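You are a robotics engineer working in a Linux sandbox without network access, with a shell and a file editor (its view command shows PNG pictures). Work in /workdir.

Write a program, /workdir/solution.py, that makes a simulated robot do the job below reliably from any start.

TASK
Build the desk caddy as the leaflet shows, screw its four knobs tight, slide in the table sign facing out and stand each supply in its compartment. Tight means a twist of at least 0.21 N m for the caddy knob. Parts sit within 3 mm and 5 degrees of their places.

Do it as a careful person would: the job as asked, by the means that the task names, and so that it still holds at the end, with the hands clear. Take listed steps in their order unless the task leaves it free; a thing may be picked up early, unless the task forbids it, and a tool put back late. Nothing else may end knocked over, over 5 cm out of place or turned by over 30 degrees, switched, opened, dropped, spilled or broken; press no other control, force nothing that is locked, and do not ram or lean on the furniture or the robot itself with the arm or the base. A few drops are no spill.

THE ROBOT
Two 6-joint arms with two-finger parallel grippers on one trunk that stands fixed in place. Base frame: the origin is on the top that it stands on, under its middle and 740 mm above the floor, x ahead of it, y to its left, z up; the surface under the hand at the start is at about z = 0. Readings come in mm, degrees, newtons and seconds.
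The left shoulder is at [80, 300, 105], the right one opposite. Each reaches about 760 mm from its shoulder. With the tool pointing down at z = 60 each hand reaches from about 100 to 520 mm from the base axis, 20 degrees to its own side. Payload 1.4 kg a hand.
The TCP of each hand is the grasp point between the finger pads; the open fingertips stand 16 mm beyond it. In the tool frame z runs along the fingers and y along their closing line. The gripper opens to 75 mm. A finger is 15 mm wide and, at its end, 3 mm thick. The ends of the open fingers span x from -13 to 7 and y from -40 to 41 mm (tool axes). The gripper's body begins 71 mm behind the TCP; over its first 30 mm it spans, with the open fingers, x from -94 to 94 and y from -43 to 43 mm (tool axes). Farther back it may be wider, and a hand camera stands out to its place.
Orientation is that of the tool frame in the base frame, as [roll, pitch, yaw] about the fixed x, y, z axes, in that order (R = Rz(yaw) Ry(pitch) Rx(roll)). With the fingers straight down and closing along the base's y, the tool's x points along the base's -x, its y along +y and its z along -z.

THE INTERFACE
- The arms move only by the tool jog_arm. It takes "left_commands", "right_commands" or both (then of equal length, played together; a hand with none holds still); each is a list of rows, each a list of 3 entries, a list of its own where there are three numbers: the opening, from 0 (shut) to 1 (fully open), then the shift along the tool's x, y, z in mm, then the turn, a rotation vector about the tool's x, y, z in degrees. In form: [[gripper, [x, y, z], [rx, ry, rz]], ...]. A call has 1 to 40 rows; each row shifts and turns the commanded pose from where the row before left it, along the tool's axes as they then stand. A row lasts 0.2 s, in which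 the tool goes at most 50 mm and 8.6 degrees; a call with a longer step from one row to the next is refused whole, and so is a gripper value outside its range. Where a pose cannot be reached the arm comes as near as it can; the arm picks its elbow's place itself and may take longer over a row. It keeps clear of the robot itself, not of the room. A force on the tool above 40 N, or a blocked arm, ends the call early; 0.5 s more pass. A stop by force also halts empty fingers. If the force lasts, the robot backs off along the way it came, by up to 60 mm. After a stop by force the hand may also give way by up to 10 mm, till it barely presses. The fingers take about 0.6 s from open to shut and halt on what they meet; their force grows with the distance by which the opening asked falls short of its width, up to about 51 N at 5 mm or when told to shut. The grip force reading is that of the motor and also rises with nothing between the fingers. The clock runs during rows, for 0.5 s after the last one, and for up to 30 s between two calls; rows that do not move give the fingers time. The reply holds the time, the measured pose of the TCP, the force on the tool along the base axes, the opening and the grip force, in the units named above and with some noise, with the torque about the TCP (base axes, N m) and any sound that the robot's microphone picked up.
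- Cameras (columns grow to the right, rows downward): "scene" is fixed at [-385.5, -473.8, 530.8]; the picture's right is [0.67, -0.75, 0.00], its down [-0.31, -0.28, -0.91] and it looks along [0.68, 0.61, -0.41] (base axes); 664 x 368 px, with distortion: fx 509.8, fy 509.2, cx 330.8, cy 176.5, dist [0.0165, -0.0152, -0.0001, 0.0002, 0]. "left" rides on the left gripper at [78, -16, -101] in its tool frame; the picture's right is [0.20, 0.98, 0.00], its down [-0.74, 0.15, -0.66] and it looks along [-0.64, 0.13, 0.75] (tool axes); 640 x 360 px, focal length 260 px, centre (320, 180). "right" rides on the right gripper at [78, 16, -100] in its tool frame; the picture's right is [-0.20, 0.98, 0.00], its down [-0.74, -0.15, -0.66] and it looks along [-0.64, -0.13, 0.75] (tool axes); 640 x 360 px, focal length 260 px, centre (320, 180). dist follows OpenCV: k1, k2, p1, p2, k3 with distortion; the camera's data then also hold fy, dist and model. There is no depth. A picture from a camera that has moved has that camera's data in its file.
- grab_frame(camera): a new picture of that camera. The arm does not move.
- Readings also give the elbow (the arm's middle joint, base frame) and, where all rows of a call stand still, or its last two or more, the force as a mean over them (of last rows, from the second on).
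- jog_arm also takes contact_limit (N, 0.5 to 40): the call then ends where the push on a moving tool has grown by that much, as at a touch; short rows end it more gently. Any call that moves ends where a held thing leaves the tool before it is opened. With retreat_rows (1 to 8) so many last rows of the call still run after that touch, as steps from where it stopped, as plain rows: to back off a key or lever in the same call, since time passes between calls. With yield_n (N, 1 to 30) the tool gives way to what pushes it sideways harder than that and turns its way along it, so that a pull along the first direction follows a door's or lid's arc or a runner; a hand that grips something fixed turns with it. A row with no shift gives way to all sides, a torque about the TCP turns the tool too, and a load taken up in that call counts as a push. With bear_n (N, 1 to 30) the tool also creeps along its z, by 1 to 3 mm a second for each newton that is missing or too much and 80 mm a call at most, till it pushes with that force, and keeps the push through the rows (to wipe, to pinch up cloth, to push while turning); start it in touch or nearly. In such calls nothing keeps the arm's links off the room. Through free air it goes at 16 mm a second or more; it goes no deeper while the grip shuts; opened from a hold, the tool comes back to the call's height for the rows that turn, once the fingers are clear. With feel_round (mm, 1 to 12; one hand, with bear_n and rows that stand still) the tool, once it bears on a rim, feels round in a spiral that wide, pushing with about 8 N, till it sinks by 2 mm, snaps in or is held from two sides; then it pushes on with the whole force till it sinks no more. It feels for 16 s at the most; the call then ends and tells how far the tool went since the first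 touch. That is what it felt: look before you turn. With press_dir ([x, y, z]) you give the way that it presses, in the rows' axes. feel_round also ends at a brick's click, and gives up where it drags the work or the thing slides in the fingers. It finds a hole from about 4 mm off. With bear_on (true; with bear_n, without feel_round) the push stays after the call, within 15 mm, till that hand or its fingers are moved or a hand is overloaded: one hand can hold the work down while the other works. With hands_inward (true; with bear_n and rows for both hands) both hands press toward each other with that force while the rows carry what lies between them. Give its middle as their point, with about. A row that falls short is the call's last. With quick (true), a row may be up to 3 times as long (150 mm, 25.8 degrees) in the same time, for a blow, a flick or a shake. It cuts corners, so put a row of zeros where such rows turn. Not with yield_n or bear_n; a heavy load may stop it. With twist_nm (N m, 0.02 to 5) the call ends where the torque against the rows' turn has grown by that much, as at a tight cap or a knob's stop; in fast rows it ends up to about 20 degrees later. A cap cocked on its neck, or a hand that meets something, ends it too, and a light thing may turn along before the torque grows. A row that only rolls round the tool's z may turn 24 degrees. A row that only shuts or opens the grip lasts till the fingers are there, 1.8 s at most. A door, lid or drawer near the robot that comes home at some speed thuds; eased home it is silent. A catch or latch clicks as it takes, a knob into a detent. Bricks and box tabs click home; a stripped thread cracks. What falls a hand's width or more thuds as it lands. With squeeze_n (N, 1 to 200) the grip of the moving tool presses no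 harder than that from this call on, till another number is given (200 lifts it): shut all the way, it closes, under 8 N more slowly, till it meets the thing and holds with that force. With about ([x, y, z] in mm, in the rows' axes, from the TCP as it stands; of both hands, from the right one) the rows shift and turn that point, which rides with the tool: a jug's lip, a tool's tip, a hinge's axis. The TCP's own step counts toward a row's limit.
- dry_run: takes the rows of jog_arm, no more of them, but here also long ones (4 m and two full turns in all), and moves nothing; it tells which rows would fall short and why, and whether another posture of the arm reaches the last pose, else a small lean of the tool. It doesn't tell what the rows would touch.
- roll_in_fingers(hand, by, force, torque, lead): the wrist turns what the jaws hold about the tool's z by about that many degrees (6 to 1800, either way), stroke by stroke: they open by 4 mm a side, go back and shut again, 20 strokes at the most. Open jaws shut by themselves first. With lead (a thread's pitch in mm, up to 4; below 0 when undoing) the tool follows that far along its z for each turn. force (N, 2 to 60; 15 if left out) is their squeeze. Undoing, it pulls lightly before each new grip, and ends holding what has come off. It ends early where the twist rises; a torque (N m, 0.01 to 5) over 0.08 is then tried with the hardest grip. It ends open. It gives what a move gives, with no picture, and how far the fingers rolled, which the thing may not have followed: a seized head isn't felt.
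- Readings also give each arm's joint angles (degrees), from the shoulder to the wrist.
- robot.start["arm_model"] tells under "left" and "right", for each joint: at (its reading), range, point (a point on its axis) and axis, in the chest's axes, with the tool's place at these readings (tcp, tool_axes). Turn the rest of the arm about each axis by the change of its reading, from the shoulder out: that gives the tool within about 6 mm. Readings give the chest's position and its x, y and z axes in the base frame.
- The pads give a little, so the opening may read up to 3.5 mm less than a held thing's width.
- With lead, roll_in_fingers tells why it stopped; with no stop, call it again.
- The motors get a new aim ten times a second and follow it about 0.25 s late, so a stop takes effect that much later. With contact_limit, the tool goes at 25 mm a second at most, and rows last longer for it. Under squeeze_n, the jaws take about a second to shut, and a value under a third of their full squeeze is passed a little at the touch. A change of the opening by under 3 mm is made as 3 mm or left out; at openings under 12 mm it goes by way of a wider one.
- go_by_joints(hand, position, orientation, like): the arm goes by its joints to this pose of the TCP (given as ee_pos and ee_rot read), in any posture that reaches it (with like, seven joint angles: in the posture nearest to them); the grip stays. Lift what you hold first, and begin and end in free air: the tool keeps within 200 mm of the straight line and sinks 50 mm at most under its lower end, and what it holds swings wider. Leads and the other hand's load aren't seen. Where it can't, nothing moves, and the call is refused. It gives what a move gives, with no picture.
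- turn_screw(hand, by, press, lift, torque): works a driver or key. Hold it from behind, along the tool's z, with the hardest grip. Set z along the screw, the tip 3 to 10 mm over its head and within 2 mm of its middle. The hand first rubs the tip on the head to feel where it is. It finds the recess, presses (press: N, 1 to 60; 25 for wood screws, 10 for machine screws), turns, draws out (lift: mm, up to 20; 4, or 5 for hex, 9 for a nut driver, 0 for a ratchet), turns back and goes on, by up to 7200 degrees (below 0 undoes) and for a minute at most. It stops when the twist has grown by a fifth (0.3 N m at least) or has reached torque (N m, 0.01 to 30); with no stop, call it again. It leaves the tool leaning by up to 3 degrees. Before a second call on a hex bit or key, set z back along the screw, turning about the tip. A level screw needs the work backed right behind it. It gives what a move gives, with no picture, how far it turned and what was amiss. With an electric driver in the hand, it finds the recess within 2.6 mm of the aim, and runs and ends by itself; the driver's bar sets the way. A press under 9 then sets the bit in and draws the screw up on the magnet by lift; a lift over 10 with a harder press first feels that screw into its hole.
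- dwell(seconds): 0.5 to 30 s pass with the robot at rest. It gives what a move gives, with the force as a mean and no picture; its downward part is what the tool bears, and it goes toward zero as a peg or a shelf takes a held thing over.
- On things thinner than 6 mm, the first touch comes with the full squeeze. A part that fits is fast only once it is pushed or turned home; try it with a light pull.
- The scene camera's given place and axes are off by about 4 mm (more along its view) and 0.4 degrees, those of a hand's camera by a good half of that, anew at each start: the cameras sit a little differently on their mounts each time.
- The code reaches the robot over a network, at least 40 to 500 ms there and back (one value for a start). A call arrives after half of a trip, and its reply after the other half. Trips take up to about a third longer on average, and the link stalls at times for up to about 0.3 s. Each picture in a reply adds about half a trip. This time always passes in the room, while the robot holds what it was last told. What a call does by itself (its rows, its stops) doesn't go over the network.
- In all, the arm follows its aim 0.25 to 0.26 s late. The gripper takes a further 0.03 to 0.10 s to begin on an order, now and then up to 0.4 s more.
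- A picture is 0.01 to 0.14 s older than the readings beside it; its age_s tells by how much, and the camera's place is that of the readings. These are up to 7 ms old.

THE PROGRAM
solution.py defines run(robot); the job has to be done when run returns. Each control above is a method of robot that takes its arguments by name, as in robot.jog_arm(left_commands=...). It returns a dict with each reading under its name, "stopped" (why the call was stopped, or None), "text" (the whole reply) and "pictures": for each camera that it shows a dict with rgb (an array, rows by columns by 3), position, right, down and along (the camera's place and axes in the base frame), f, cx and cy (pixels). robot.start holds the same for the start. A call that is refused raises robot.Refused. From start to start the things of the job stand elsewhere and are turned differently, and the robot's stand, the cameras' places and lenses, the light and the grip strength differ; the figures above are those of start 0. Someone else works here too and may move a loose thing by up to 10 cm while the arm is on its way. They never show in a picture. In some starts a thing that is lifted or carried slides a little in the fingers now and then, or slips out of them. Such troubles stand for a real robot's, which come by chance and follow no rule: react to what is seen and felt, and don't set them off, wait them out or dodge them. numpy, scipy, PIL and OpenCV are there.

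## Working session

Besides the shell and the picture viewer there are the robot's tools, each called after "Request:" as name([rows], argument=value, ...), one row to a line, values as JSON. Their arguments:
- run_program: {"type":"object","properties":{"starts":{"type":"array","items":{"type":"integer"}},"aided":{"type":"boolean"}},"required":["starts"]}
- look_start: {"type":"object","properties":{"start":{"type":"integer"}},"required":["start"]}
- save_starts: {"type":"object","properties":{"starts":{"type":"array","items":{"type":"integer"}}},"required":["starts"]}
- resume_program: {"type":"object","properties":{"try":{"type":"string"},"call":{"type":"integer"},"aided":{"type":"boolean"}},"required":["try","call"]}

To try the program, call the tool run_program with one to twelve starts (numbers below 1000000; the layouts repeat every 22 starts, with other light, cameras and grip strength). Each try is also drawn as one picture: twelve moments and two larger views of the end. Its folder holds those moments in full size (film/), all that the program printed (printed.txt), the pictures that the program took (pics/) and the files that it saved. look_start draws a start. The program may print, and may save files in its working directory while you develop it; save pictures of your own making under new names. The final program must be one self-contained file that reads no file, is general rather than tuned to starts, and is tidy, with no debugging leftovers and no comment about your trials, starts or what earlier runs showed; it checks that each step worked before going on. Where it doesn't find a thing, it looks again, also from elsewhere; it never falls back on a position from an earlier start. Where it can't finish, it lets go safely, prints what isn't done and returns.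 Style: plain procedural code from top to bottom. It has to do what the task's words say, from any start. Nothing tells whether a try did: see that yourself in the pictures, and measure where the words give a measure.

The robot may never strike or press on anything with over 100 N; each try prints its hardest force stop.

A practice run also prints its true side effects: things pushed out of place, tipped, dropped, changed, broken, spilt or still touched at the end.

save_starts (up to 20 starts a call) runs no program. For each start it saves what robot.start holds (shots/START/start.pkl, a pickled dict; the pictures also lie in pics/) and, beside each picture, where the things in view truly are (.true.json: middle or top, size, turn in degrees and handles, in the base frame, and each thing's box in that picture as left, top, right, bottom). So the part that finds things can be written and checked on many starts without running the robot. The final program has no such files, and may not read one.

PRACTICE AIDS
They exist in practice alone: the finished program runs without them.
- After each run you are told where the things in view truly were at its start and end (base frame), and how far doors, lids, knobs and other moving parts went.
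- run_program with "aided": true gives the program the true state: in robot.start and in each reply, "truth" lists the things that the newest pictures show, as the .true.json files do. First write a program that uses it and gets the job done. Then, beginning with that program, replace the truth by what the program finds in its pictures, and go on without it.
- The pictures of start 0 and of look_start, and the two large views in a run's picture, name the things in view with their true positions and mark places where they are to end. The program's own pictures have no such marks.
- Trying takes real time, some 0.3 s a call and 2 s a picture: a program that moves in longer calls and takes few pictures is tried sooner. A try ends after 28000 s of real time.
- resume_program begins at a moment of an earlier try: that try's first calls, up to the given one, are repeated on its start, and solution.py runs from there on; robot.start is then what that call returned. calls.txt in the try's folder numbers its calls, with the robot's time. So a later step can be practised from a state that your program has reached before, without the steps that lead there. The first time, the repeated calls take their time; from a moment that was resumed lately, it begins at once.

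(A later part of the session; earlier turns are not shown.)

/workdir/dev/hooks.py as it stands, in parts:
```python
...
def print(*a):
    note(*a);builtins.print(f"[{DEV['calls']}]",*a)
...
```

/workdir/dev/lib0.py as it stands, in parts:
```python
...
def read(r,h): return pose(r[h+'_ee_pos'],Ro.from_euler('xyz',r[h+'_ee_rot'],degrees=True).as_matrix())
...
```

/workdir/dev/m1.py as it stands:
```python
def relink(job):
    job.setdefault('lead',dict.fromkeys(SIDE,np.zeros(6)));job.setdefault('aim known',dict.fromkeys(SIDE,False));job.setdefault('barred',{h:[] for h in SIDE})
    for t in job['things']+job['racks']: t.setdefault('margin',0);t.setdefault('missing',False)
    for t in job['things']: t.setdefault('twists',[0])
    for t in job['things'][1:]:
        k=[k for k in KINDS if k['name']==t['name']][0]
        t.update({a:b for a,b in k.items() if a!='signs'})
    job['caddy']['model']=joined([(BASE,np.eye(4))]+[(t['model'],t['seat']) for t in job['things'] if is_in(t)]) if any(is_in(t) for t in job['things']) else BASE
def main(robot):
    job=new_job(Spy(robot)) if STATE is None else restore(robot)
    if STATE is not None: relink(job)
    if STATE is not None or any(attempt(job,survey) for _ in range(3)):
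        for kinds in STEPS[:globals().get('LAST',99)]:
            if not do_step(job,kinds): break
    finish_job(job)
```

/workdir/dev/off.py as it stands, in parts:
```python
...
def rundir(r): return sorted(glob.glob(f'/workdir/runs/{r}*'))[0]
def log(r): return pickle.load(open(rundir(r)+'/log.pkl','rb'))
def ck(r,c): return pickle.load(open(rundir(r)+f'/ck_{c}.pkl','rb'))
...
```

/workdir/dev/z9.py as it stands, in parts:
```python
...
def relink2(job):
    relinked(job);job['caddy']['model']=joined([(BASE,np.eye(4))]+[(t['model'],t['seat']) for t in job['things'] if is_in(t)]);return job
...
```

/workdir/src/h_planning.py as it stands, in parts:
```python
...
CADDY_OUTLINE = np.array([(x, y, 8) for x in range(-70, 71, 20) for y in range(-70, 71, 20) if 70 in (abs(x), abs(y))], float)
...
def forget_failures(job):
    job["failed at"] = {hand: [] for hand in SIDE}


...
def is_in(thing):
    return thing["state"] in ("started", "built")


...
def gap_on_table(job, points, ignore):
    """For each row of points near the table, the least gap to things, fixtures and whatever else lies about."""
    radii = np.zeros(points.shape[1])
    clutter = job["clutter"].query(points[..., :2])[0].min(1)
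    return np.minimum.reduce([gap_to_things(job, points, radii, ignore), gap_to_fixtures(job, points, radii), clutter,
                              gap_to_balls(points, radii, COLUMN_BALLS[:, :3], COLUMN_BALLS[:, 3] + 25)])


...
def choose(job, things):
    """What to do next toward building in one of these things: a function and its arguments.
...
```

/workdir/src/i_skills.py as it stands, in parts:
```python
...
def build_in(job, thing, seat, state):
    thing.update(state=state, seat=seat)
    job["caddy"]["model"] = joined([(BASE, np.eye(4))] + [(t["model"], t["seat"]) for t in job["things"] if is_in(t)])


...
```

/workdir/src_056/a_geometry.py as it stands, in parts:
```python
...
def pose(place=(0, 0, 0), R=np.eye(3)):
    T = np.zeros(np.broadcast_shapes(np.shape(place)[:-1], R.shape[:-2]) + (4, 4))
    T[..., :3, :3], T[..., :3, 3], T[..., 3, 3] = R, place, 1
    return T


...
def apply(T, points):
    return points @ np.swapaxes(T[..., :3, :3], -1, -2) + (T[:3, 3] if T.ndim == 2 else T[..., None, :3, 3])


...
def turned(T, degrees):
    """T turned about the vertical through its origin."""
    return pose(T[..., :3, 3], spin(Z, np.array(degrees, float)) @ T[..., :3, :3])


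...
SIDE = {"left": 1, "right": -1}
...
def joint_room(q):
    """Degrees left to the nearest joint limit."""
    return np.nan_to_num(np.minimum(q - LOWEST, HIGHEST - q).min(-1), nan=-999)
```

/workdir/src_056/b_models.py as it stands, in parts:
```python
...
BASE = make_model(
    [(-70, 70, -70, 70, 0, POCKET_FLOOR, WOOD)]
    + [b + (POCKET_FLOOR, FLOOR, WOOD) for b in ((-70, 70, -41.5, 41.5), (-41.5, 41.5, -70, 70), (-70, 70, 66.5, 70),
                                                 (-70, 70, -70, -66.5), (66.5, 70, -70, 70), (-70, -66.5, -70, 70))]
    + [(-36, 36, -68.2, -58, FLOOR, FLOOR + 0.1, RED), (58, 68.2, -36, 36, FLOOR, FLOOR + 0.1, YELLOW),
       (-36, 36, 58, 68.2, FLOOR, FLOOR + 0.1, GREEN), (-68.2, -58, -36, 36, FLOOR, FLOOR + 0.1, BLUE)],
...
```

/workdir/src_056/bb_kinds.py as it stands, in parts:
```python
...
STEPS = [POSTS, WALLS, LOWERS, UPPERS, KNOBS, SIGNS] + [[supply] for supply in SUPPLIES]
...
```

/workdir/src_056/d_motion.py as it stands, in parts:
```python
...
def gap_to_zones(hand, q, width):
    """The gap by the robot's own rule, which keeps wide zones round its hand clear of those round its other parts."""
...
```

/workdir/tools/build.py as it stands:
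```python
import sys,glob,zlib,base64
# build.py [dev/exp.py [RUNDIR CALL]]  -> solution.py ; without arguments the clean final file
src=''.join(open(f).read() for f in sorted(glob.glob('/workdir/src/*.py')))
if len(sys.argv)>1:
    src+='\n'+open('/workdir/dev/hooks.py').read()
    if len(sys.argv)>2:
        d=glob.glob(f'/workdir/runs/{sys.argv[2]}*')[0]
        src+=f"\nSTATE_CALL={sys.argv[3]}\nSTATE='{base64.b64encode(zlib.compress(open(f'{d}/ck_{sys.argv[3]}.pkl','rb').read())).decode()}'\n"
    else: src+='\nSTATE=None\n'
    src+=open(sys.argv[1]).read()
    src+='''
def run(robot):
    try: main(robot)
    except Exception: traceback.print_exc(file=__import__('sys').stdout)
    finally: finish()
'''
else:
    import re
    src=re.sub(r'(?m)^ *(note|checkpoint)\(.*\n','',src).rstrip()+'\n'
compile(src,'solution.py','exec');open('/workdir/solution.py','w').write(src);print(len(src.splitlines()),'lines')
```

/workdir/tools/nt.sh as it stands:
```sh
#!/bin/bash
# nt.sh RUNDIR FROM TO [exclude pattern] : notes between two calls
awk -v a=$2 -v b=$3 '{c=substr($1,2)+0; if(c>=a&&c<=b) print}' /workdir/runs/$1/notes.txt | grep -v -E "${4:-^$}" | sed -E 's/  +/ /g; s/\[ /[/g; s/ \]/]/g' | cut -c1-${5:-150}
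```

```bash
cd /workdir && cat > dev/sim.py <<'E'
exec(open('/workdir/dev/z9.py').read())
# sim.py RUN[:ck] ... : planning alone, every action taken as done, with drift
def note(*a): pass
def drift(job,rng,mm,deg,mean=0):
    c=job['caddy']
    for _ in range(20):
        T=pose([*rng.normal(0,mm,2),0])@turned(c['pose'],rng.normal(mean,deg))
        if gap_on_table(job,apply(T[None],CADDY_OUTLINE),c).min()>0: c['pose']=T;return
def chain(name,job,seed):
    rng=np.random.default_rng(seed);job['random']=np.random.default_rng(seed);job['held']=dict.fromkeys(SIDE);out=[];t0=time.time()
    for kinds in STEPS:
        names=[k['name'] for k in kinds]
        while True:
            left=[t for t in job['things'] if t['name'] in names and t['state']!='built']
            if not left: break
            if any(t['state']=='lost' for t in left): return 'LOST '+left[0]['name']
            job['troubles']=0;forget_failures(job)
            for n in range(25):
                before=pickle.dumps(job)
                try: action,plan=choose(job,left)
                except RuntimeError:
                    job['troubles']+=1;out.append('!'+left[0]['name'][:6])
                    for t in left:
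                        if t['state']=='lost': t['state']='loose'
                    if job['troubles']==1: open(f'/workdir/v/stuck_{name}_{seed}_{len(out)}.pkl','wb').write(before)
                    if job['troubles']>4: return 'STUCK '+' '.join(out)
                    continue
                job['at work']=plan[0]
                if action is build:
                    build_in(job,plan[1],plan[3],'started' if plan[1]['swing'] else 'built');drift(job,rng,1.5,1)
                elif action is relay:
                    out.append('r:'+plan[1]['name'][:6]);plan[1].update(pose=pose([*rng.normal(0,2,2),0])@plan[3],rest=plan[1]['rests'][int(plan[3][Z,Z]<.5)])
                elif action is slide_caddy:
                    out.append('s:'+left[0]['name'][:6]);job['caddy']['pose']=plan[3];drift(job,rng,4,4)
                else:
                    drift(job,rng,9,10,-5)
                    if rng.random()<.6: plan[1]['state']='built'
                if any(t['state']=='built' for t in left): break
            else: return 'LOOP '+' '.join(out)
    return f'ok {time.time()-t0:.0f}s '+' '.join(out)
if 'sim.py' in sys.argv[0]:
  for a in sys.argv[2:]:
    r,_,c=a.partition(':');c=int(c) if c else min(int(f.split('_')[-1][:-4]) for f in glob.glob(rundir(r)+'/ck_*.pkl'))
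    job=relink2(ck(r,c));job['caddy']['model']=job['caddy']['model'] if any(is_in(t) for t in job['things']) else BASE
    print(a,'L%d'%(int(r.split('start')[1])%22),chain(r,job,int(sys.argv[1])),flush=True)
E
timeout 500 python3 dev/sim.py 0 056_start463:1404 056_start463:1388 056_start463
```

```text
056_start463:1404 L1 ok 27s r:pencil
056_start463:1388 L1 ok 31s s:pencil
056_start463 L1 ok 79s s:yellow s:green  r:knob s:pencil
```

```bash
cd /workdir && bash tools/nt.sh 056_start474 1252 1264 "signs" 170; echo; bash tools/nt.sh 056_start478 276 285 "signs" 170; echo;  bash tools/nt.sh 056_start478 772 781 "signs" 170; echo; bash tools/nt.sh 056_start480 1220 1240 "signs|likely" 170; echo; bash tools/nt.sh 056_start465 846 858 "signs" 170;  echo; bash tools/nt.sh 056_start465 1186 1212 "signs|likely" 170
```

```text
[1256 2299s] locate glue bottle 0.94 0.9 [0.34 -0.52 3.12 -0.46 0.11 -0.]
[1257 2299s] reach miss [-0.3 0.89 -55.85 0.25 -3.59 0.12]
[1258 2303s] lag [0.19 -0.27 0.17 0.26 0.2 0.13] [-1.04 -0.41 1.3]
[1259 2303s] locate glue bottle 0.89 0.86 [-0.56 -0.29 -0.19 0.12 -0.22 -0.]
[1259 2303s] reach miss [1.64 1.68 0.73 0.4 0.14 -0.13]
[1260 2305s] Trouble: a pose is out of reach
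[1261 2306s] Trouble: a pose is out of reach
[1261 2306s] CHECKPOINT before glue bottle
[1261 2306s] direct glue bottle 2.84
[1261 2306s] choice building_plans build left glue bottle 30.0 [25. 25. 10.] 45.0

[277 464s] in hand post 0.89 0.89 [-0.2 0.14 -0.17 0.21 0.03 -0.05] [-0.31 -0.6 0.72 -0.17 -0.05 0.29]
[278 466s] lag [0.7 -0.3 -0.17 -0.36 0.2 0.92] [-2. 0.97 1.69]
[279 466s] in hand post 0.84 0.84 [-0.23 -0.06 -0.23 0.06 -0. 0.09] [-0.44 -0.73 0.56 -0.21 -0.07 0.4]
[280 469s] lag [0.65 0. -0.29 -0.46 -0.08 0.76] [-2.53 1.06 1.32]
[281 469s] in hand post 0.83 0.83 [0.03 0.19 -0.05 0.11 -0.06 -0.26] [-0.28 -0.54 0.67 -0.11 -0.13 0.08]
[282 472s] lag [0.73 -0.26 -0.14 -0.4 0.01 0.92] [-2.56 1.45 1.43]
[283 474s] Trouble: a pose is out of reach
[284 476s] CHECKPOINT before post
[284 476s] direct post inf
[284 476s] choice building_plans relay left post 0.2 [111.1 133.04 0.] 119.68

[772 1322s] in hand knob 0.92 0.92 [0.83 0.23 -0.42 0. 1.14 -0.] [0.83 0.23 -0.42 0. 1.14 -0.]
[775 1327s] locate caddy 0.75 0.53 [1.62 -1.3 -0. -0.05 -0.2 0.15]
[775 1327s] in hand knob 0.47 0.89 [1.08 0.32 -1.91 -0.17 1.71 0.] [1.88 0.55 -2.35 -0.17 2.85 0.]
[775 1327s] CHECKPOINT over the seat knob
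[777 1332s] lag [0.22 0.37 -0.2 -0.21 -0.16 0.15] [-1.68 -0.97 2.94]
[778 1332s] locate caddy 0.68 0.55 [0.24 1.45 0.16 -0.12 0.17 -0.32]
[778 1332s] in hand knob 0.35 0.76 [0.94 0.27 0.2 0.03 -14.15 -0.02] [2.3 0.66 -1.22 -0.05 -12.15 -0.01]
[778 1332s] line up miss [0.32 4.17 -3.19 0.06 -13.65 0.38]
[778 1332s] Trouble: a pose is out of reach
[779 1334s] CHECKPOINT before knob
[779 1334s] direct knob inf
[779 1334s] choice building_plans relay left knob 12.02 [311.43 367.52 0.] -49.31

[1223 2132s] locate caddy 0.51 0.79 [0.6 -0.57 0.13 0.34 -1.01 0.45]
[1224 2132s] reach miss [1.22 -0.64 -34.04 1.05 -0.39 0.21]
[1225 2136s] lag [-0.38 0.53 -0.52 0.12 -0.15 -0.52] [-1.51 3.11 0.02]
[1226 2136s] locate caddy 0.46 0.8 [-0.24 0.87 0.25 0.25 -0.36 -0.44]
[1226 2136s] reach miss [0.49 -2.55 0.41 0.34 -0.07 -0.65]
[1227 2138s] lag [-0.1 0.33 -0.38 -0.02 0.08 -0.14] [-0.77 1.76 0.29]
[1228 2138s] locate caddy 0.36 0.79 [0.04 -0.54 -0.64 -0.09 0.05 -0.11]
[1228 2138s] locate caddy 0.39 0.79 [-0.28 -0.77 -0.91 -0.09 0.2 -0.11]
[1228 2138s] Trouble: the caddy is not where it was
[1229 2141s] CHECKPOINT before glue stick
[1238 2151s] locate caddy 0.72 0.74 [-0.28 -0.99 -2.25 0.31 1.62 0.27]
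[1238 2151s] locate caddy 0.64 0.61 [-0.65 -0.93 -0.09 -0.32 1.13 -0.16]
[1238 2151s] locate caddy 0.67 0.66 [0.53 0.2 0.17 -0.11 0.97 0.42]
[1238 2151s] direct glue stick inf
[1238 2151s] choice building_plans slide_caddy left blue wall 20.0 [72.49 543.43 -2.7] -55.77

[848 1291s] locate caddy 0.74 0.69 [0.16 0.6 -0.09 0.53 0.03 0.28]
[848 1291s] in hand knob 0.78 0.78 [0.2 0.28 -0.38 -1.5 -0.57 -0.] [0.44 1.06 0.21 -1.1 -0.29 -0.]
[848 1291s] CHECKPOINT over the seat knob
[850 1295s] lag [-0.11 -0.06 0.02 0.16 -0.03 -0.31] [0.74 0.02 -0.28]
[851 1295s] locate caddy 0.68 0.71 [0.05 0.75 0. 0.1 0.06 -0.2]
[851 1295s] in hand knob 0.84 0.84 [-0. -0.07 0.1 -0.61 0.46 0.] [0.34 0.85 0.5 -0.95 0.46 0.]
[851 1295s] line up miss [-0.43 -0.23 0.34 -0.64 0.46 0.4]
[852 1297s] lower 2.0 [0.81 -0.68 4.9 -0.62 0.04 0.4] [2.3, -1.2, 5.5]
[853 1299s] jiggle [0.23 -0.71 4.9 -0.62 0.04 0.1]
[853 1299s] Trouble: the hand has no room to turn the knob
[855 1303s] CHECKPOINT before knob
[855 1303s] choice tightening_plans slide_caddy left blue wall 10.0 [231.53 255.77 -0.15] -166.83
[858 1308s] locate caddy 0.71 0.57 [-0.17 -0.07 0.4 -0.2 0.06 0.29]

[1186 1913s] lag [-0.34 0.5 -0.44 -0.42 0.21 -0.31] [1.61 1.04 0.35]
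[1187 1913s] locate glue stick 0.84 0.86 [0.33 0.51 0.14 0.69 -0.94 0.]
[1187 1913s] reach miss [1.62 0.12 -1.25 -0.32 -1.34 0.19]
[1188 1914s] settle [-1.15 -0.3 -0.66 0.01 0.02 -0.05]
[1189 1914s] locate glue stick 0.81 0.85 [-1.46 -1.04 -1.38 -1.08 1.62 -0.01]
[1189 1914s] at grasp [-3.14 -0.26 -1.14 0.11 1.96 -0.12]
[1190 1918s] width 29.2 30.0
[1193 1920s] in hand glue stick 0.71 0.71 [-0.32 -1.75 2.58 -0.9 0.3 0.] [-0.32 -1.75 2.58 -0.9 0.3 0.]
[1195 1923s] STOPPED jog_arm stopped in row 7 (left hand): the held thing left the tool; the commanded pose is now the measured one
[1195 1923s] Trouble: stopped in row 7 (left hand): the held thing left the tool
[1197 1925s] CHECKPOINT before glue stick
```

```bash
cd /workdir && cat > dev/z14.py <<'E'
exec(open('/workdir/dev/off.py').read())
for a in sys.argv[1:]:
    r,c=a.split(':')
    for l in log(r):
        if l[0]=='call' and l[1]==int(c):
            t=l[4]['text'];print(a,l[2],[x for x in t.split('\n') if 'reach' in x or 'stop' in x]);h=[k for k in l[3] if 'commands' in k][0].split('_')[0]
            q=np.delete(np.array(l[4][h+'_joint angles']),2);print(q,joint_room(q),gap_to_zones(h,q[None],l[4][h+'_gripper_width']))
E
python3 dev/z14.py 056_start474:1260 056_start474:1261 056_start478:283 2>&1 | cut -c1-400; sed -n 1,60p src/d_motion.py
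```

```text
056_start474:1260 jog_arm ['left hand out of reach, approached as far as the arm can: row 3 (row 3: the arm would meet the other arm; short by 4.0 mm and 0.0 degrees)']
[92.5 36.3 62.2 64.6 84.2 -9.4] 23.400000000000006 [16.45]
056_start474:1261 jog_arm ['left hand out of reach, approached as far as the arm can: row 2 (row 2: the arm would meet the other arm; short by 10.0 mm and 0.0 degrees)']
[92.5 36.9 60.5 66.2 84.4 -9.4] 21.799999999999997 [16.]
056_start478:283 jog_arm ["left hand out of reach, approached as far as the arm can: row 4 (row 4: the arm would meet the robot's body; short by 3.0 mm and 0.0 degrees)"]
[101.5 -13.3 129.8  60.   89.6 -22.6] 17.19999999999999 [13.03]
# ---------------------------------------------------------------- where the hands really are

def read_pose(reading, hand):
    return pose(reading[hand + "_ee_pos"], Rotation.from_euler("xyz", reading[hand + "_ee_rot"], degrees=True).as_matrix())


def motor_joints(job, hand):
    return joints_for(hand, read_pose(job["reading"], hand))


def arm_error(x):
    """How a real arm differs from its readings: the pose of its stand, its joints' offsets and a bend at its hand."""
    return pose(x[6:9], spin(X, x[11]) @ spin(Y, x[12])), x[:6], pose(R=spin(X, x[9]) @ spin(Y, x[10]))


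def true_pose(job, hand, q=None):
    """The fingers' real pose at these motor readings, or at the present ones."""
    stand, offsets, bend = job["error"][hand]
    return stand @ tool_at(hand, (motor_joints(job, hand) if q is None else q) + offsets) @ bend


def joints_to_reach(job, hand, T):
    """The motor readings at which the fingers really have the pose T."""
    stand, offsets, bend = job["error"][hand]
    return joints_for(hand, inv(stand) @ T @ inv(bend)) - offsets


def held_up(job, hand):
    """How far the hand is above its aim."""
    return (true_pose(job, hand) - true_pose(job, hand, job["aim"][hand]))[Z, 3]


def other(hand):
    return "left" if hand == "right" else "right"


# ---------------------------------------------------------------- keeping clear

FINGER_BALLS = np.array([(3, 1.5, 13, 3), (-5, 1.5, 7, 3), (4, 2.5, 2, 4), (-15, 2, 0, 4), (2, 3, -12, 6), (-12, 3, -12, 6),
                         (-24, 2, -12, 6), (0, 6, -28, 9), (-18, 5, -28, 9), (-37, 4, -28, 8), (0, 10, -47, 13),
                         (-26, 8, -47, 12), (-52, 6, -50, 12), (2, 13, -60, 14), (-34, 11, -62, 14),
                         (-62, 12, -59, 14), (-85, 14, -60, 14)])
BODY_BALLS = np.array([(x, y, -90, 24) for x in (-70, -38, -4) for y in (-20, 20)] + [(-44, 0, -125, 45), (40, 0, -112, 16)])
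LINK_RADII = np.array([20, 34, 40] + [44] * 9)
MAST_BALLS = np.array([(0, 0, 5, 52), (0, 0, 55, 38)] + [(-0.34 * (z - 60), 0, z, 28) for z in range(90, 620, 30)])
COLUMN_BALLS = np.array([(60, y, z, 38) for y in (-300, 300) for z in (15, 45, 75, 105)])
FINGER_ZONES = np.array([(-3, -1, 9, 7), (-34, 6, -27, 10), (-1, 3, -50, 19), (-80, 12, -62, 16)])
HAND_ZONES = np.array([(-47, 18, -133, 63), (-38, -18, -73, 32), (-20, 2, -103, 50), (-44, -26, -169, 53), (82, -19, -101, 12)])
FIXED_ZONES = np.array([(65, y, 36, 39) for y in (-376, -224, 224, 376)] + [(59, y, 72, 45) for y in (-300, 300)]
                       + [(-1, 0, 29, 55), (-10, 0, 73, 44)] + [(-0.34 * (z - 65), 0, z, 29) for z in range(90, 400, 25)])
SHOULDER_ZONES = np.array([(-13, 0, -7, 58)])
UPPER_ARM_ZONES = np.array([(7, 0, 24, 43), (-1, 0, 85, 39), (-23, 0, 158, 55), (0, 0, 230, 36)])
PARKED = np.array([-15, -30, 85, 75, 90, 0.0])
LEAFLET_SLOPE, LEAFLET_HEIGHT, WRIST_OFF_AXIS = 0.4, 290, 65
NEAREST_LEAFLET, NEAREST_WALL, NEAREST_BACK_WALL = 400, 570, 600
OVER_EVERYTHING, OVER_CLUTTER, BLOCKED = 145, 65, 100
UNKNOWN_ROOM = {"far edge": ([0], [NEAREST_LEAFLET]), "back wall": NEAREST_BACK_WALL,
                "side edges": (-NEAREST_WALL, NEAREST_WALL), "floor": OVER_EVERYTHING}
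```

```bash
cd /workdir && rm -f v/stuck_* && A=$(ls runs | grep -E "^05[0156]_" | grep -v 482) && set -- $A && H=$(( $# / 2 )) && (OMP_NUM_THREADS=1 nohup python3 dev/sim.py 1 ${@:1:$H} > v/sim1.txt 2>&1 &) && (OMP_NUM_THREADS=1 nohup python3 dev/sim.py 1 ${@:$((H+1))} > v/sim2.txt 2>&1 &) ; sleep 570; cat v/sim1.txt v/sim2.txt
```

```text
050_start374 L0 ok 151s s:post s:red wa s:knob s:crayon s:glue s s:pencil
050_start377 L3 ok 157s s:post s:table  s:glue s r:glue s s:pencil s:pencil r:pencil
050_start379 L5 ok 27s s:post
050_start387 L13 ok 27s s:red wa s:knob
050_start389 L15 ok 12s 
050_start390 L16 ok 28s s:blue w s:knob r:crayon r:knob
050_start392 L18 ok 79s s:post r:post s:post s:red wa r:knob s:table  s:table 
Traceback (most recent call last):
  File "/workdir/dev/sim.py", line 43, in <module>
    r,_,c=a.partition(':');c=int(c) if c else min(int(f.split('_')[-1][:-4]) for f in glob.glob(rundir(r)+'/ck_*.pkl'))
                                              ~~~^^^^^^^^^^^^^^^^^^^^^^^^^^^^^^^^^^^^^^^^^^^^^^^^^^^^^^^^^^^^^^^^^^^^^^
ValueError: min() iterable argument is empty
```

```bash
cd /workdir && cat v/sim1.txt; pgrep -af sim.py | cut -c1-80; for r in $(ls runs | grep -E "^05[0156]_"); do echo -n "$r:$(ls runs/$r/ck_* 2>/dev/null | wc -l) "; done
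```

```text
050_start374 L0 ok 151s s:post s:red wa s:knob s:crayon s:glue s s:pencil
050_start377 L3 ok 157s s:post s:table  s:glue s r:glue s s:pencil s:pencil r:pencil
050_start379 L5 ok 27s s:post
050_start387 L13 ok 27s s:red wa s:knob
050_start389 L15 ok 12s 
050_start390 L16 ok 28s s:blue w s:knob r:crayon r:knob
050_start392 L18 ok 79s s:post r:post s:post s:red wa r:knob s:table  s:table 
050_start393 L19 ok 164s r:post r:post s:red wa s:knob s:knob s:table  s:crayon s:glue s s:pencil
051_start397 L1 ok 79s s:yellow s:green  r:knob s:glue s
051_start398 L2 ok 44s s:post s:green  s:green  r:knob s:table 
051_start399 L3 ok 161s s:post s:table  s:glue s r:glue s s:pencil s:pencil r:pencil
051_start405 L9 ok 65s r:post s:blue w s:glue s
051_start409 L13 ok 29s s:red wa s:knob
051_start412 L16 ok 26s s:blue w s:knob r:crayon r:knob
051_start414 L18 ok 100s s:post r:post s:post s:red wa s:red wa r:knob s:table 
050_start374:47 050_start377:59 050_start379:47 050_start387:49 050_start389:44 050_start390:55 050_start392:86 050_start393:52 051_start397:52 051_start398:49 051_start399:59 051_start405:57 051_start409:44 051_start412:38 051_start414:89 051_start416:0 055_start418:55 055_start419:52 055_start420:56 055_start434:50 055_start436:59 055_start438:65 055_start458:54 055_start460:55 056_start463:70 056_start465:60 056_start467:49 056_start471:26 056_start474:51 056_start478:52 056_start480:56 056_start482:35 
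```

```bash
cd /workdir && (OMP_NUM_THREADS=1 nohup python3 dev/sim.py 1 $(ls runs | grep -E "^05[56]_" | grep -v 482) > v/sim2.txt 2>&1 &) ; cp -r src src_057 && python3 tools/build.py dev/m1.py
```

```text
2524 lines
```

Request:
run_program(starts=[482,471,484,486,488,490,492,495])

```text
start 482: the program ran to its end; ended at 2265 s after 1301 calls; force stops 0; side effects: none; picture: runs/057_start482/film.png
truly, at the start (base frame, mm): caddy base middle [214.0, -140.0, 40.0], turned 9.0 degrees; corner post middle [350.0, 49.0, 33.0], turned -39.0 degrees; corner post middle [106.0, 118.0, 33.0], turned -13.0 degrees; corner post middle [29.0, 157.0, 33.0], turned 148.0 degrees; corner post middle [185.0, 157.0, 33.0], turned 66.0 degrees; red caddy wall middle [153.0, 55.0, 36.0], turned -90.0 degrees; yellow caddy wall middle [244.0, 55.0, 36.0], turned -90.0 degrees; green caddy wall middle [288.0, 55.0, 36.0], turned -90.0 degrees; blue caddy wall middle [200.0, 55.0, 36.0], turned -90.0 degrees; lower divider middle [205.0, -305.0, 35.0], turned -90.0 degrees; upper divider middle [245.0, -305.0, 35.0], turned -90.0 degrees; table sign middle [140.0, -305.0, 30.0], turned -90.0 degrees; crayon tube middle [353.0, -131.0, 51.0], turned 144.0 degrees; glue stick middle [3.0, -131.0, 55.0], turned -137.0 degrees; glue bottle middle [302.0, -397.0, 65.0], turned 7.0 degrees; pencil tube middle [137.0, -394.0, 56.0], turned 116.0 degrees
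truly, at the end (base frame, mm): caddy base middle [178.0, -126.0, 40.0], turned 139.0 degrees; corner post middle [183.0, -202.0, 40.0], turned 49.0 degrees; corner post middle [254.0, -120.0, 40.0], turned 139.0 degrees; corner post middle [102.0, -131.0, 40.0], turned -41.0 degrees; red caddy wall middle [214.0, -84.0, 41.0], turned 139.0 degrees; yellow caddy wall middle [139.0, -92.0, 41.0], turned -131.0 degrees; green caddy wall middle [143.0, -165.0, 41.0], turned -41.0 degrees; blue caddy wall middle [217.0, -160.0, 41.0], turned 49.0 degrees; lower divider middle [178.0, -126.0, 40.0], turned 139.0 degrees; upper divider middle [178.0, -126.0, 40.0], turned -131.0 degrees; table sign middle [216.0, -81.0, 63.0], turned 139.0 degrees; crayon tube middle [212.0, -122.0, 61.0], turned 115.0 degrees; glue stick middle [176.0, -89.0, 65.0], turned -90.0 degrees; glue bottle middle [141.0, -130.0, 75.0], turned 70.0 degrees; pencil tube middle [178.0, -163.0, 66.0], turned -105.0 degrees; caddy knob middle [102.0, -131.0, 80.0], turned 147.0 degrees
[768] Trouble: stopped in row 4 (right hand): the arm was blocked (forearm on something outside)
[1301] The caddy is built and filled.

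start 471: the program ran to its end; ended at 2245 s after 1330 calls; force stops 0; side effects: none; picture: runs/057_start471/film.png
truly, at the start (base frame, mm): caddy base middle [197.0, 501.0, 40.0], turned 159.0 degrees; corner post middle [148.0, 627.0, 33.0], turned -105.0 degrees; corner post middle [461.0, 867.0, 33.0], turned -51.0 degrees; corner post middle [351.0, 494.0, 33.0], turned -29.0 degrees; corner post middle [40.0, 663.0, 33.0], turned -142.0 degrees; red caddy wall middle [203.0, 705.0, 36.0], turned -90.0 degrees; yellow caddy wall middle [294.0, 705.0, 36.0], turned -90.0 degrees; green caddy wall middle [338.0, 705.0, 36.0], turned -90.0 degrees; blue caddy wall middle [250.0, 705.0, 36.0], turned -90.0 degrees; lower divider middle [255.0, 345.0, 35.0], turned -90.0 degrees; upper divider middle [295.0, 345.0, 35.0], turned -90.0 degrees; table sign middle [190.0, 345.0, 30.0], turned -90.0 degrees; crayon tube middle [280.0, 151.0, 51.0], turned 113.0 degrees; glue stick middle [404.0, 523.0, 55.0], turned -158.0 degrees; glue bottle middle [388.0, 390.0, 65.0], turned 144.0 degrees; pencil tube middle [101.0, 101.0, 56.0], turned -159.0 degrees
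truly, at the end (base frame, mm): caddy base middle [216.0, 511.0, 40.0], turned -155.0 degrees; corner post middle [144.0, 537.0, 40.0], turned -66.0 degrees; corner post middle [287.0, 484.0, 40.0], turned 114.0 degrees; corner post middle [188.0, 439.0, 40.0], turned 25.0 degrees; corner post middle [243.0, 582.0, 40.0], turned -156.0 degrees; red caddy wall middle [192.0, 561.0, 41.0], turned -156.0 degrees; yellow caddy wall middle [168.0, 489.0, 41.0], turned -65.0 degrees; green caddy wall middle [237.0, 464.0, 41.0], turned 24.0 degrees; blue caddy wall middle [263.0, 532.0, 41.0], turned 115.0 degrees; lower divider middle [215.0, 510.0, 40.0], turned -156.0 degrees; upper divider middle [215.0, 510.0, 40.0], turned 115.0 degrees; table sign middle [191.0, 564.0, 63.0], turned -156.0 degrees; crayon tube middle [227.0, 546.0, 61.0], turned 59.0 degrees; glue stick middle [181.0, 521.0, 65.0], turned -164.0 degrees; glue bottle middle [201.0, 476.0, 75.0], turned 156.0 degrees; pencil tube middle [248.0, 496.0, 66.0], turned 45.0 degrees
[280] Trouble: no hand can get on with the post
[281] Trouble: no hand can get on with the post
[1330] The caddy is built and filled.

start 484: the program ran to its end; ended at 2024 s after 1145 calls; force stops 0; side effects: none; picture: runs/057_start484/film.png
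truly, at the start (base frame, mm): caddy base middle [263.0, 215.0, 40.0], turned 87.0 degrees; corner post middle [325.0, 504.0, 33.0], turned 103.0 degrees; corner post middle [320.0, 632.0, 33.0], turned 33.0 degrees; red caddy wall middle [203.0, 405.0, 36.0], turned -90.0 degrees; green caddy wall middle [338.0, 405.0, 36.0], turned -90.0 degrees; blue caddy wall middle [250.0, 405.0, 36.0], turned -90.0 degrees; lower divider middle [255.0, 45.0, 35.0], turned -90.0 degrees; upper divider middle [295.0, 45.0, 35.0], turned -90.0 degrees; table sign middle [190.0, 45.0, 30.0], turned -90.0 degrees; crayon tube middle [364.0, 60.0, 51.0], turned 76.0 degrees; glue stick middle [125.0, -156.0, 55.0], turned -11.0 degrees; glue bottle middle [73.0, 125.0, 65.0], turned -99.0 degrees; pencil tube middle [219.0, -61.0, 56.0], turned 62.0 degrees; caddy knob middle [404.0, 351.0, 7.0], turned 82.0 degrees; caddy knob middle [400.0, 182.0, 7.0], turned 50.0 degrees; caddy knob middle [140.0, -47.0, 7.0], turned 47.0 degrees
truly, at the end (base frame, mm): caddy base middle [260.0, 210.0, 40.0], turned -30.0 degrees; corner post middle [280.0, 136.0, 40.0], turned 60.0 degrees; corner post middle [186.0, 190.0, 40.0], turned -30.0 degrees; corner post middle [334.0, 230.0, 40.0], turned 150.0 degrees; corner post middle [241.0, 283.0, 40.0], turned -121.0 degrees; red caddy wall middle [232.0, 162.0, 41.0], turned -30.0 degrees; yellow caddy wall middle [305.0, 184.0, 41.0], turned 60.0 degrees; green caddy wall middle [286.0, 255.0, 41.0], turned 150.0 degrees; blue caddy wall middle [215.0, 236.0, 41.0], turned -120.0 degrees; lower divider middle [260.0, 210.0, 40.0], turned -30.0 degrees; upper divider middle [260.0, 210.0, 40.0], turned -120.0 degrees; table sign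 middle [231.0, 159.0, 63.0], turned -30.0 degrees; crayon tube middle [226.0, 203.0, 61.0], turned -14.0 degrees; glue stick middle [268.0, 176.0, 65.0], turned 79.0 degrees; glue bottle middle [293.0, 221.0, 75.0], turned -145.0 degrees; pencil tube middle [249.0, 244.0, 66.0], turned 92.0 degrees
[1145] The caddy is built and filled.

start 486: the program ran to its end; ended at 2112 s after 1282 calls; force stops 0; side effects: none; picture: runs/057_start486/film.png
truly, at the start (base frame, mm): caddy base middle [278.0, -180.0, 40.0], turned 100.0 degrees; corner post middle [126.0, 36.0, 33.0], turned -101.0 degrees; corner post middle [412.0, -51.0, 33.0], turned 168.0 degrees; corner post middle [417.0, 74.0, 33.0], turned 68.0 degrees; red caddy wall middle [203.0, 5.0, 36.0], turned -90.0 degrees; yellow caddy wall middle [294.0, 5.0, 36.0], turned -90.0 degrees; green caddy wall middle [338.0, 5.0, 36.0], turned -90.0 degrees; blue caddy wall middle [250.0, 5.0, 36.0], turned -90.0 degrees; lower divider middle [255.0, -355.0, 35.0], turned -90.0 degrees; upper divider middle [295.0, -355.0, 35.0], turned -90.0 degrees; table sign middle [190.0, -355.0, 30.0], turned -90.0 degrees; crayon tube middle [349.0, -464.0, 51.0], turned 164.0 degrees; glue stick middle [265.0, -526.0, 55.0], turned 3.0 degrees; glue bottle middle [432.0, -410.0, 65.0], turned 125.0 degrees; pencil tube middle [412.0, -510.0, 56.0], turned 168.0 degrees; caddy knob middle [133.0, -218.0, 7.0], turned -127.0 degrees
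truly, at the end (base frame, mm): caddy base middle [290.0, -205.0, 40.0], turned 1.0 degrees; corner post middle [343.0, -150.0, 40.0], turned -180.0 degrees; corner post middle [236.0, -259.0, 40.0], turned 1.0 degrees; corner post middle [344.0, -258.0, 40.0], turned 91.0 degrees; corner post middle [234.0, -151.0, 40.0], turned -89.0 degrees; red caddy wall middle [291.0, -260.0, 41.0], turned 1.0 degrees; yellow caddy wall middle [341.0, -204.0, 41.0], turned 91.0 degrees; green caddy wall middle [288.0, -152.0, 41.0], turned -179.0 degrees; blue caddy wall middle [237.0, -205.0, 41.0], turned -89.0 degrees; lower divider middle [289.0, -204.0, 40.0], turned 0.0 degrees; table sign middle [291.0, -263.0, 63.0], turned 1.0 degrees; crayon tube middle [265.0, -231.0, 61.0], turned 179.0 degrees; glue stick middle [312.0, -230.0, 65.0], turned 19.0 degrees; glue bottle middle [312.0, -180.0, 75.0], turned 156.0 degrees; pencil tube middle [260.0, -181.0, 66.0], turned -146.0 degrees; caddy knob middle [236.0, -259.0, 80.0], turned -102.0 degrees
[970] Trouble: a pose is out of reach
[1282] The caddy is built and filled.

start 488: the program ran to its end; ended at 1934 s after 1172 calls; force stops 0; side effects: none; picture: runs/057_start488/film.png
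truly, at the start (base frame, mm): caddy base middle [244.0, 15.0, 40.0], turned 75.0 degrees; corner post middle [88.0, 22.0, 33.0], turned -63.0 degrees; corner post middle [191.0, 295.0, 33.0], turned 78.0 degrees; corner post middle [432.0, 227.0, 33.0], turned 12.0 degrees; corner post middle [368.0, 347.0, 33.0], turned -54.0 degrees; red caddy wall middle [203.0, 205.0, 36.0], turned -90.0 degrees; yellow caddy wall middle [294.0, 205.0, 36.0], turned -90.0 degrees; green caddy wall middle [338.0, 205.0, 36.0], turned -90.0 degrees; blue caddy wall middle [250.0, 205.0, 36.0], turned -90.0 degrees; lower divider middle [255.0, -155.0, 35.0], turned -90.0 degrees; upper divider middle [295.0, -155.0, 35.0], turned -90.0 degrees; crayon tube middle [94.0, -132.0, 51.0], turned 8.0 degrees; glue stick middle [140.0, -191.0, 55.0], turned 144.0 degrees; glue bottle middle [391.0, -91.0, 65.0], turned -13.0 degrees; pencil tube middle [339.0, -192.0, 56.0], turned -50.0 degrees; caddy knob middle [109.0, -64.0, 7.0], turned 55.0 degrees
truly, at the end (base frame, mm): caddy base middle [220.0, -1.0, 40.0], turned -86.0 degrees; corner post middle [163.0, 49.0, 40.0], turned -87.0 degrees; corner post middle [170.0, -59.0, 40.0], turned 4.0 degrees; corner post middle [271.0, 56.0, 40.0], turned -176.0 degrees; corner post middle [278.0, -52.0, 40.0], turned 94.0 degrees; red caddy wall middle [165.0, -5.0, 41.0], turned -86.0 degrees; yellow caddy wall middle [223.0, -54.0, 41.0], turned 4.0 degrees; green caddy wall middle [272.0, 2.0, 41.0], turned 94.0 degrees; blue caddy wall middle [217.0, 50.0, 41.0], turned -176.0 degrees; lower divider middle [220.0, -2.0, 40.0], turned -86.0 degrees; upper divider middle [220.0, -2.0, 40.0], turned -176.0 degrees; table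 sign middle [161.0, -5.0, 63.0], turned -86.0 degrees; crayon tube middle [191.0, 24.0, 61.0], turned 42.0 degrees; glue stick middle [195.0, -32.0, 65.0], turned 178.0 degrees; glue bottle middle [244.0, -28.0, 75.0], turned 21.0 degrees; pencil tube middle [243.0, 22.0, 66.0], turned -2.0 degrees
[1172] The caddy is built and filled.

start 490: the program ran to its end; ended at 2418 s after 1229 calls; force stops 0; side effects: none; picture: runs/057_start490/film.png
truly, at the start (base frame, mm): caddy base middle [273.0, 127.0, 40.0], turned 75.0 degrees; corner post middle [119.0, 144.0, 33.0], turned 130.0 degrees; corner post middle [139.0, 406.0, 33.0], turned -176.0 degrees; corner post middle [330.0, 424.0, 33.0], turned -85.0 degrees; corner post middle [58.0, 481.0, 33.0], turned 84.0 degrees; red caddy wall middle [203.0, 305.0, 36.0], turned -90.0 degrees; yellow caddy wall middle [294.0, 305.0, 36.0], turned -90.0 degrees; green caddy wall middle [338.0, 305.0, 36.0], turned -90.0 degrees; blue caddy wall middle [250.0, 305.0, 36.0], turned -90.0 degrees; lower divider middle [255.0, -55.0, 35.0], turned -90.0 degrees; upper divider middle [295.0, -55.0, 35.0], turned -90.0 degrees; table sign middle [190.0, -55.0, 30.0], turned -90.0 degrees; crayon tube middle [320.0, -214.0, 51.0], turned 122.0 degrees; glue stick middle [80.0, -67.0, 55.0], turned -179.0 degrees; glue bottle middle [428.0, -239.0, 65.0], turned -59.0 degrees; pencil tube middle [216.0, -121.0, 56.0], turned 67.0 degrees
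truly, at the end (base frame, mm): caddy base middle [269.0, 133.0, 40.0], turned -12.0 degrees; corner post middle [205.0, 91.0, 40.0], turned -12.0 degrees; corner post middle [310.0, 69.0, 40.0], turned 78.0 degrees; corner post middle [333.0, 175.0, 40.0], turned 168.0 degrees; corner post middle [226.0, 197.0, 40.0], turned -102.0 degrees; red caddy wall middle [257.0, 78.0, 41.0], turned -12.0 degrees; yellow caddy wall middle [320.0, 122.0, 41.0], turned 78.0 degrees; green caddy wall middle [279.0, 183.0, 41.0], turned 168.0 degrees; blue caddy wall middle [217.0, 143.0, 41.0], turned -101.0 degrees; lower divider middle [268.0, 132.0, 40.0], turned 169.0 degrees; upper divider middle [268.0, 132.0, 40.0], turned -102.0 degrees; table sign middle [257.0, 75.0, 63.0], turned -12.0 degrees; crayon tube middle [234.0, 112.0, 61.0], turned 110.0 degrees; glue stick middle [286.0, 103.0, 65.0], turned -130.0 degrees; glue bottle middle [295.0, 155.0, 75.0], turned 4.0 degrees; pencil tube middle [248.0, 163.0, 66.0], turned 86.0 degrees
[1229] The caddy is built and filled.

start 492: the program ran to its end; ended at 2094 s after 1255 calls; force stops 0; side effects: none; picture: runs/057_start492/film.png
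truly, at the start (base frame, mm): caddy base middle [161.0, -69.0, 40.0], turned -62.0 degrees; corner post middle [388.0, 200.0, 33.0], turned 44.0 degrees; corner post middle [362.0, -97.0, 33.0], turned -89.0 degrees; corner post middle [44.0, 158.0, 33.0], turned 166.0 degrees; corner post middle [258.0, 340.0, 33.0], turned -91.0 degrees; red caddy wall middle [203.0, 105.0, 36.0], turned -90.0 degrees; yellow caddy wall middle [294.0, 105.0, 36.0], turned -90.0 degrees; green caddy wall middle [338.0, 105.0, 36.0], turned -90.0 degrees; blue caddy wall middle [250.0, 105.0, 36.0], turned -90.0 degrees; lower divider middle [255.0, -255.0, 35.0], turned -90.0 degrees; upper divider middle [295.0, -255.0, 35.0], turned -90.0 degrees; crayon tube middle [310.0, -372.0, 51.0], turned -170.0 degrees; glue stick middle [216.0, -377.0, 55.0], turned 144.0 degrees; glue bottle middle [115.0, -100.0, 29.0], turned 157.0 degrees; pencil tube middle [473.0, -386.0, 56.0], turned 116.0 degrees; caddy knob middle [20.0, 107.0, 7.0], turned 2.0 degrees
truly, at the end (base frame, mm): caddy base middle [162.0, -64.0, 40.0], turned -5.0 degrees; corner post middle [102.0, -113.0, 40.0], turned -6.0 degrees; corner post middle [210.0, -123.0, 40.0], turned 84.0 degrees; corner post middle [221.0, -16.0, 40.0], turned 174.0 degrees; corner post middle [113.0, -5.0, 40.0], turned -96.0 degrees; red caddy wall middle [156.0, -119.0, 41.0], turned -6.0 degrees; yellow caddy wall middle [213.0, -69.0, 41.0], turned 84.0 degrees; green caddy wall middle [167.0, -12.0, 41.0], turned 174.0 degrees; blue caddy wall middle [109.0, -59.0, 41.0], turned -96.0 degrees; lower divider middle [162.0, -65.0, 40.0], turned 174.0 degrees; upper divider middle [162.0, -64.0, 40.0], turned -96.0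 degrees; table sign middle [156.0, -123.0, 63.0], turned -6.0 degrees; crayon tube middle [133.0, -87.0, 61.0], turned -145.0 degrees; glue stick middle [181.0, -95.0, 65.0], turned -102.0 degrees; glue bottle middle [189.0, -41.0, 75.0], turned -24.0 degrees; pencil tube middle [137.0, -38.0, 66.0], turned -175.0 degrees
[1255] The caddy is built and filled.

start 495: the program ran to its end; ended at 2540 s after 1253 calls; force stops 0; side effects: none; picture: runs/057_start495/film.png
truly, at the start (base frame, mm): caddy base middle [212.0, 226.0, 40.0], turned -73.0 degrees; corner post middle [238.0, 492.0, 33.0], turned 158.0 degrees; corner post middle [311.0, 548.0, 33.0], turned -31.0 degrees; corner post middle [65.0, 493.0, 33.0], turned 49.0 degrees; corner post middle [105.0, 542.0, 33.0], turned -94.0 degrees; red caddy wall middle [203.0, 405.0, 36.0], turned -90.0 degrees; yellow caddy wall middle [294.0, 405.0, 36.0], turned -90.0 degrees; green caddy wall middle [338.0, 405.0, 36.0], turned -90.0 degrees; blue caddy wall middle [250.0, 405.0, 36.0], turned -90.0 degrees; lower divider middle [255.0, 45.0, 35.0], turned -90.0 degrees; upper divider middle [295.0, 45.0, 35.0], turned -90.0 degrees; table sign middle [190.0, 45.0, 30.0], turned -90.0 degrees; crayon tube middle [137.0, -161.0, 51.0], turned -63.0 degrees; glue stick middle [312.0, -77.0, 55.0], turned -57.0 degrees; glue bottle middle [120.0, 9.0, 65.0], turned -151.0 degrees; pencil tube middle [119.0, -59.0, 56.0], turned -108.0 degrees
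truly, at the end (base frame, mm): caddy base middle [203.0, 197.0, 40.0], turned -46.0 degrees; corner post middle [280.0, 196.0, 40.0], turned 134.0 degrees; corner post middle [201.0, 120.0, 40.0], turned 44.0 degrees; corner post middle [127.0, 198.0, 40.0], turned -46.0 degrees; red caddy wall middle [163.0, 159.0, 41.0], turned -46.0 degrees; yellow caddy wall middle [239.0, 160.0, 41.0], turned 44.0 degrees; green caddy wall middle [241.0, 233.0, 41.0], turned 134.0 degrees; blue caddy wall middle [167.0, 235.0, 41.0], turned -136.0 degrees; lower divider middle [203.0, 197.0, 40.0], turned 134.0 degrees; upper divider middle [204.0, 197.0, 40.0], turned 44.0 degrees; table sign middle [161.0, 156.0, 63.0], turned -46.0 degrees; crayon tube middle [167.0, 199.0, 61.0], turned -95.0 degrees; glue stick middle [202.0, 162.0, 65.0], turned -28.0 degrees; glue bottle middle [240.0, 197.0, 75.0], turned 99.0 degrees; pencil tube middle [119.0, -59.0, 56.0], turned -108.0 degrees; caddy knob middle [280.0, 195.0, 80.0], turned -25.0 degrees
[1196] Trouble: no hand can get on with the pencil tube
[1197] Trouble: no hand can get on with the pencil tube
[1220] Trouble: no hand can get on with the pencil tube
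[1221] Trouble: no hand can get on with the pencil tube
[1222] Trouble: no hand can get on with the pencil tube
[1223] Trouble: no hand can get on with the pencil tube
[1246] Trouble: no hand can get on with the pencil tube
[1247] Trouble: no hand can get on with the pencil tube
[1248] Trouble: no hand can get on with the pencil tube
[1253] Not done: pencil tube
```

```bash
cd /workdir && ls && wc -l src/*.py && cat v/sim2.txt | tail -40 && ls v/stuck_* 2>/dev/null
```

```text
dev
pics
runs
shots
solution.py
src
src_037
src_039
src_044
src_045
src_049
src_050
src_051
src_055
src_056
src_057
src_bak1
src_bak_032
start0
tools
v
   150 src/a_geometry.py
   104 src/b_models.py
   118 src/bb_kinds.py
   238 src/c_vision.py
   384 src/d_motion.py
   350 src/e_looking.py
    78 src/f_survey.py
   195 src/g_finding.py
   319 src/h_planning.py
   412 src/i_skills.py
   112 src/z_main.py
  2460 total
055_start418 L0 ok 90s s:post s:glue s
055_start419 L1 ok 520s s:yellow s:green  s:knob r:knob s:crayon s:glue s
055_start420 L2 ok 94s s:post s:green  s:green  r:knob s:table 
055_start434 L16 ok 143s s:post !blue w !blue w !blue w r:glue b s:blue w r:crayon r:knob
055_start436 L18 ok 208s s:post r:post s:post s:red wa s:red wa r:knob s:table 
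055_start438 L20 ok 171s s:post s:red wa s:table  s:table  s:crayon s:pencil
055_start458 L18 ok 138s s:post r:post s:post s:red wa r:knob s:table  s:table 
055_start460 L20 ok 105s s:post s:red wa s:knob s:table  s:table 
056_start463 L1 ok 182s s:yellow s:green  r:knob s:crayon s:glue s
056_start465 L3 ok 297s s:post s:table  s:glue s r:glue s s:pencil s:pencil r:pencil
056_start467 L5 ok 50s s:post
056_start471 L9 ok 107s r:post s:blue w s:glue s
056_start474 L12 ok 91s r:post s:green  s:knob s:knob r:knob
056_start478 L16 ok 25s s:blue w s:knob r:crayon r:knob
056_start480 L18 ok 91s s:post r:post s:post s:red wa s:blue w r:knob s:table  s:table 
v/stuck_055_start434_1_2.pkl
```

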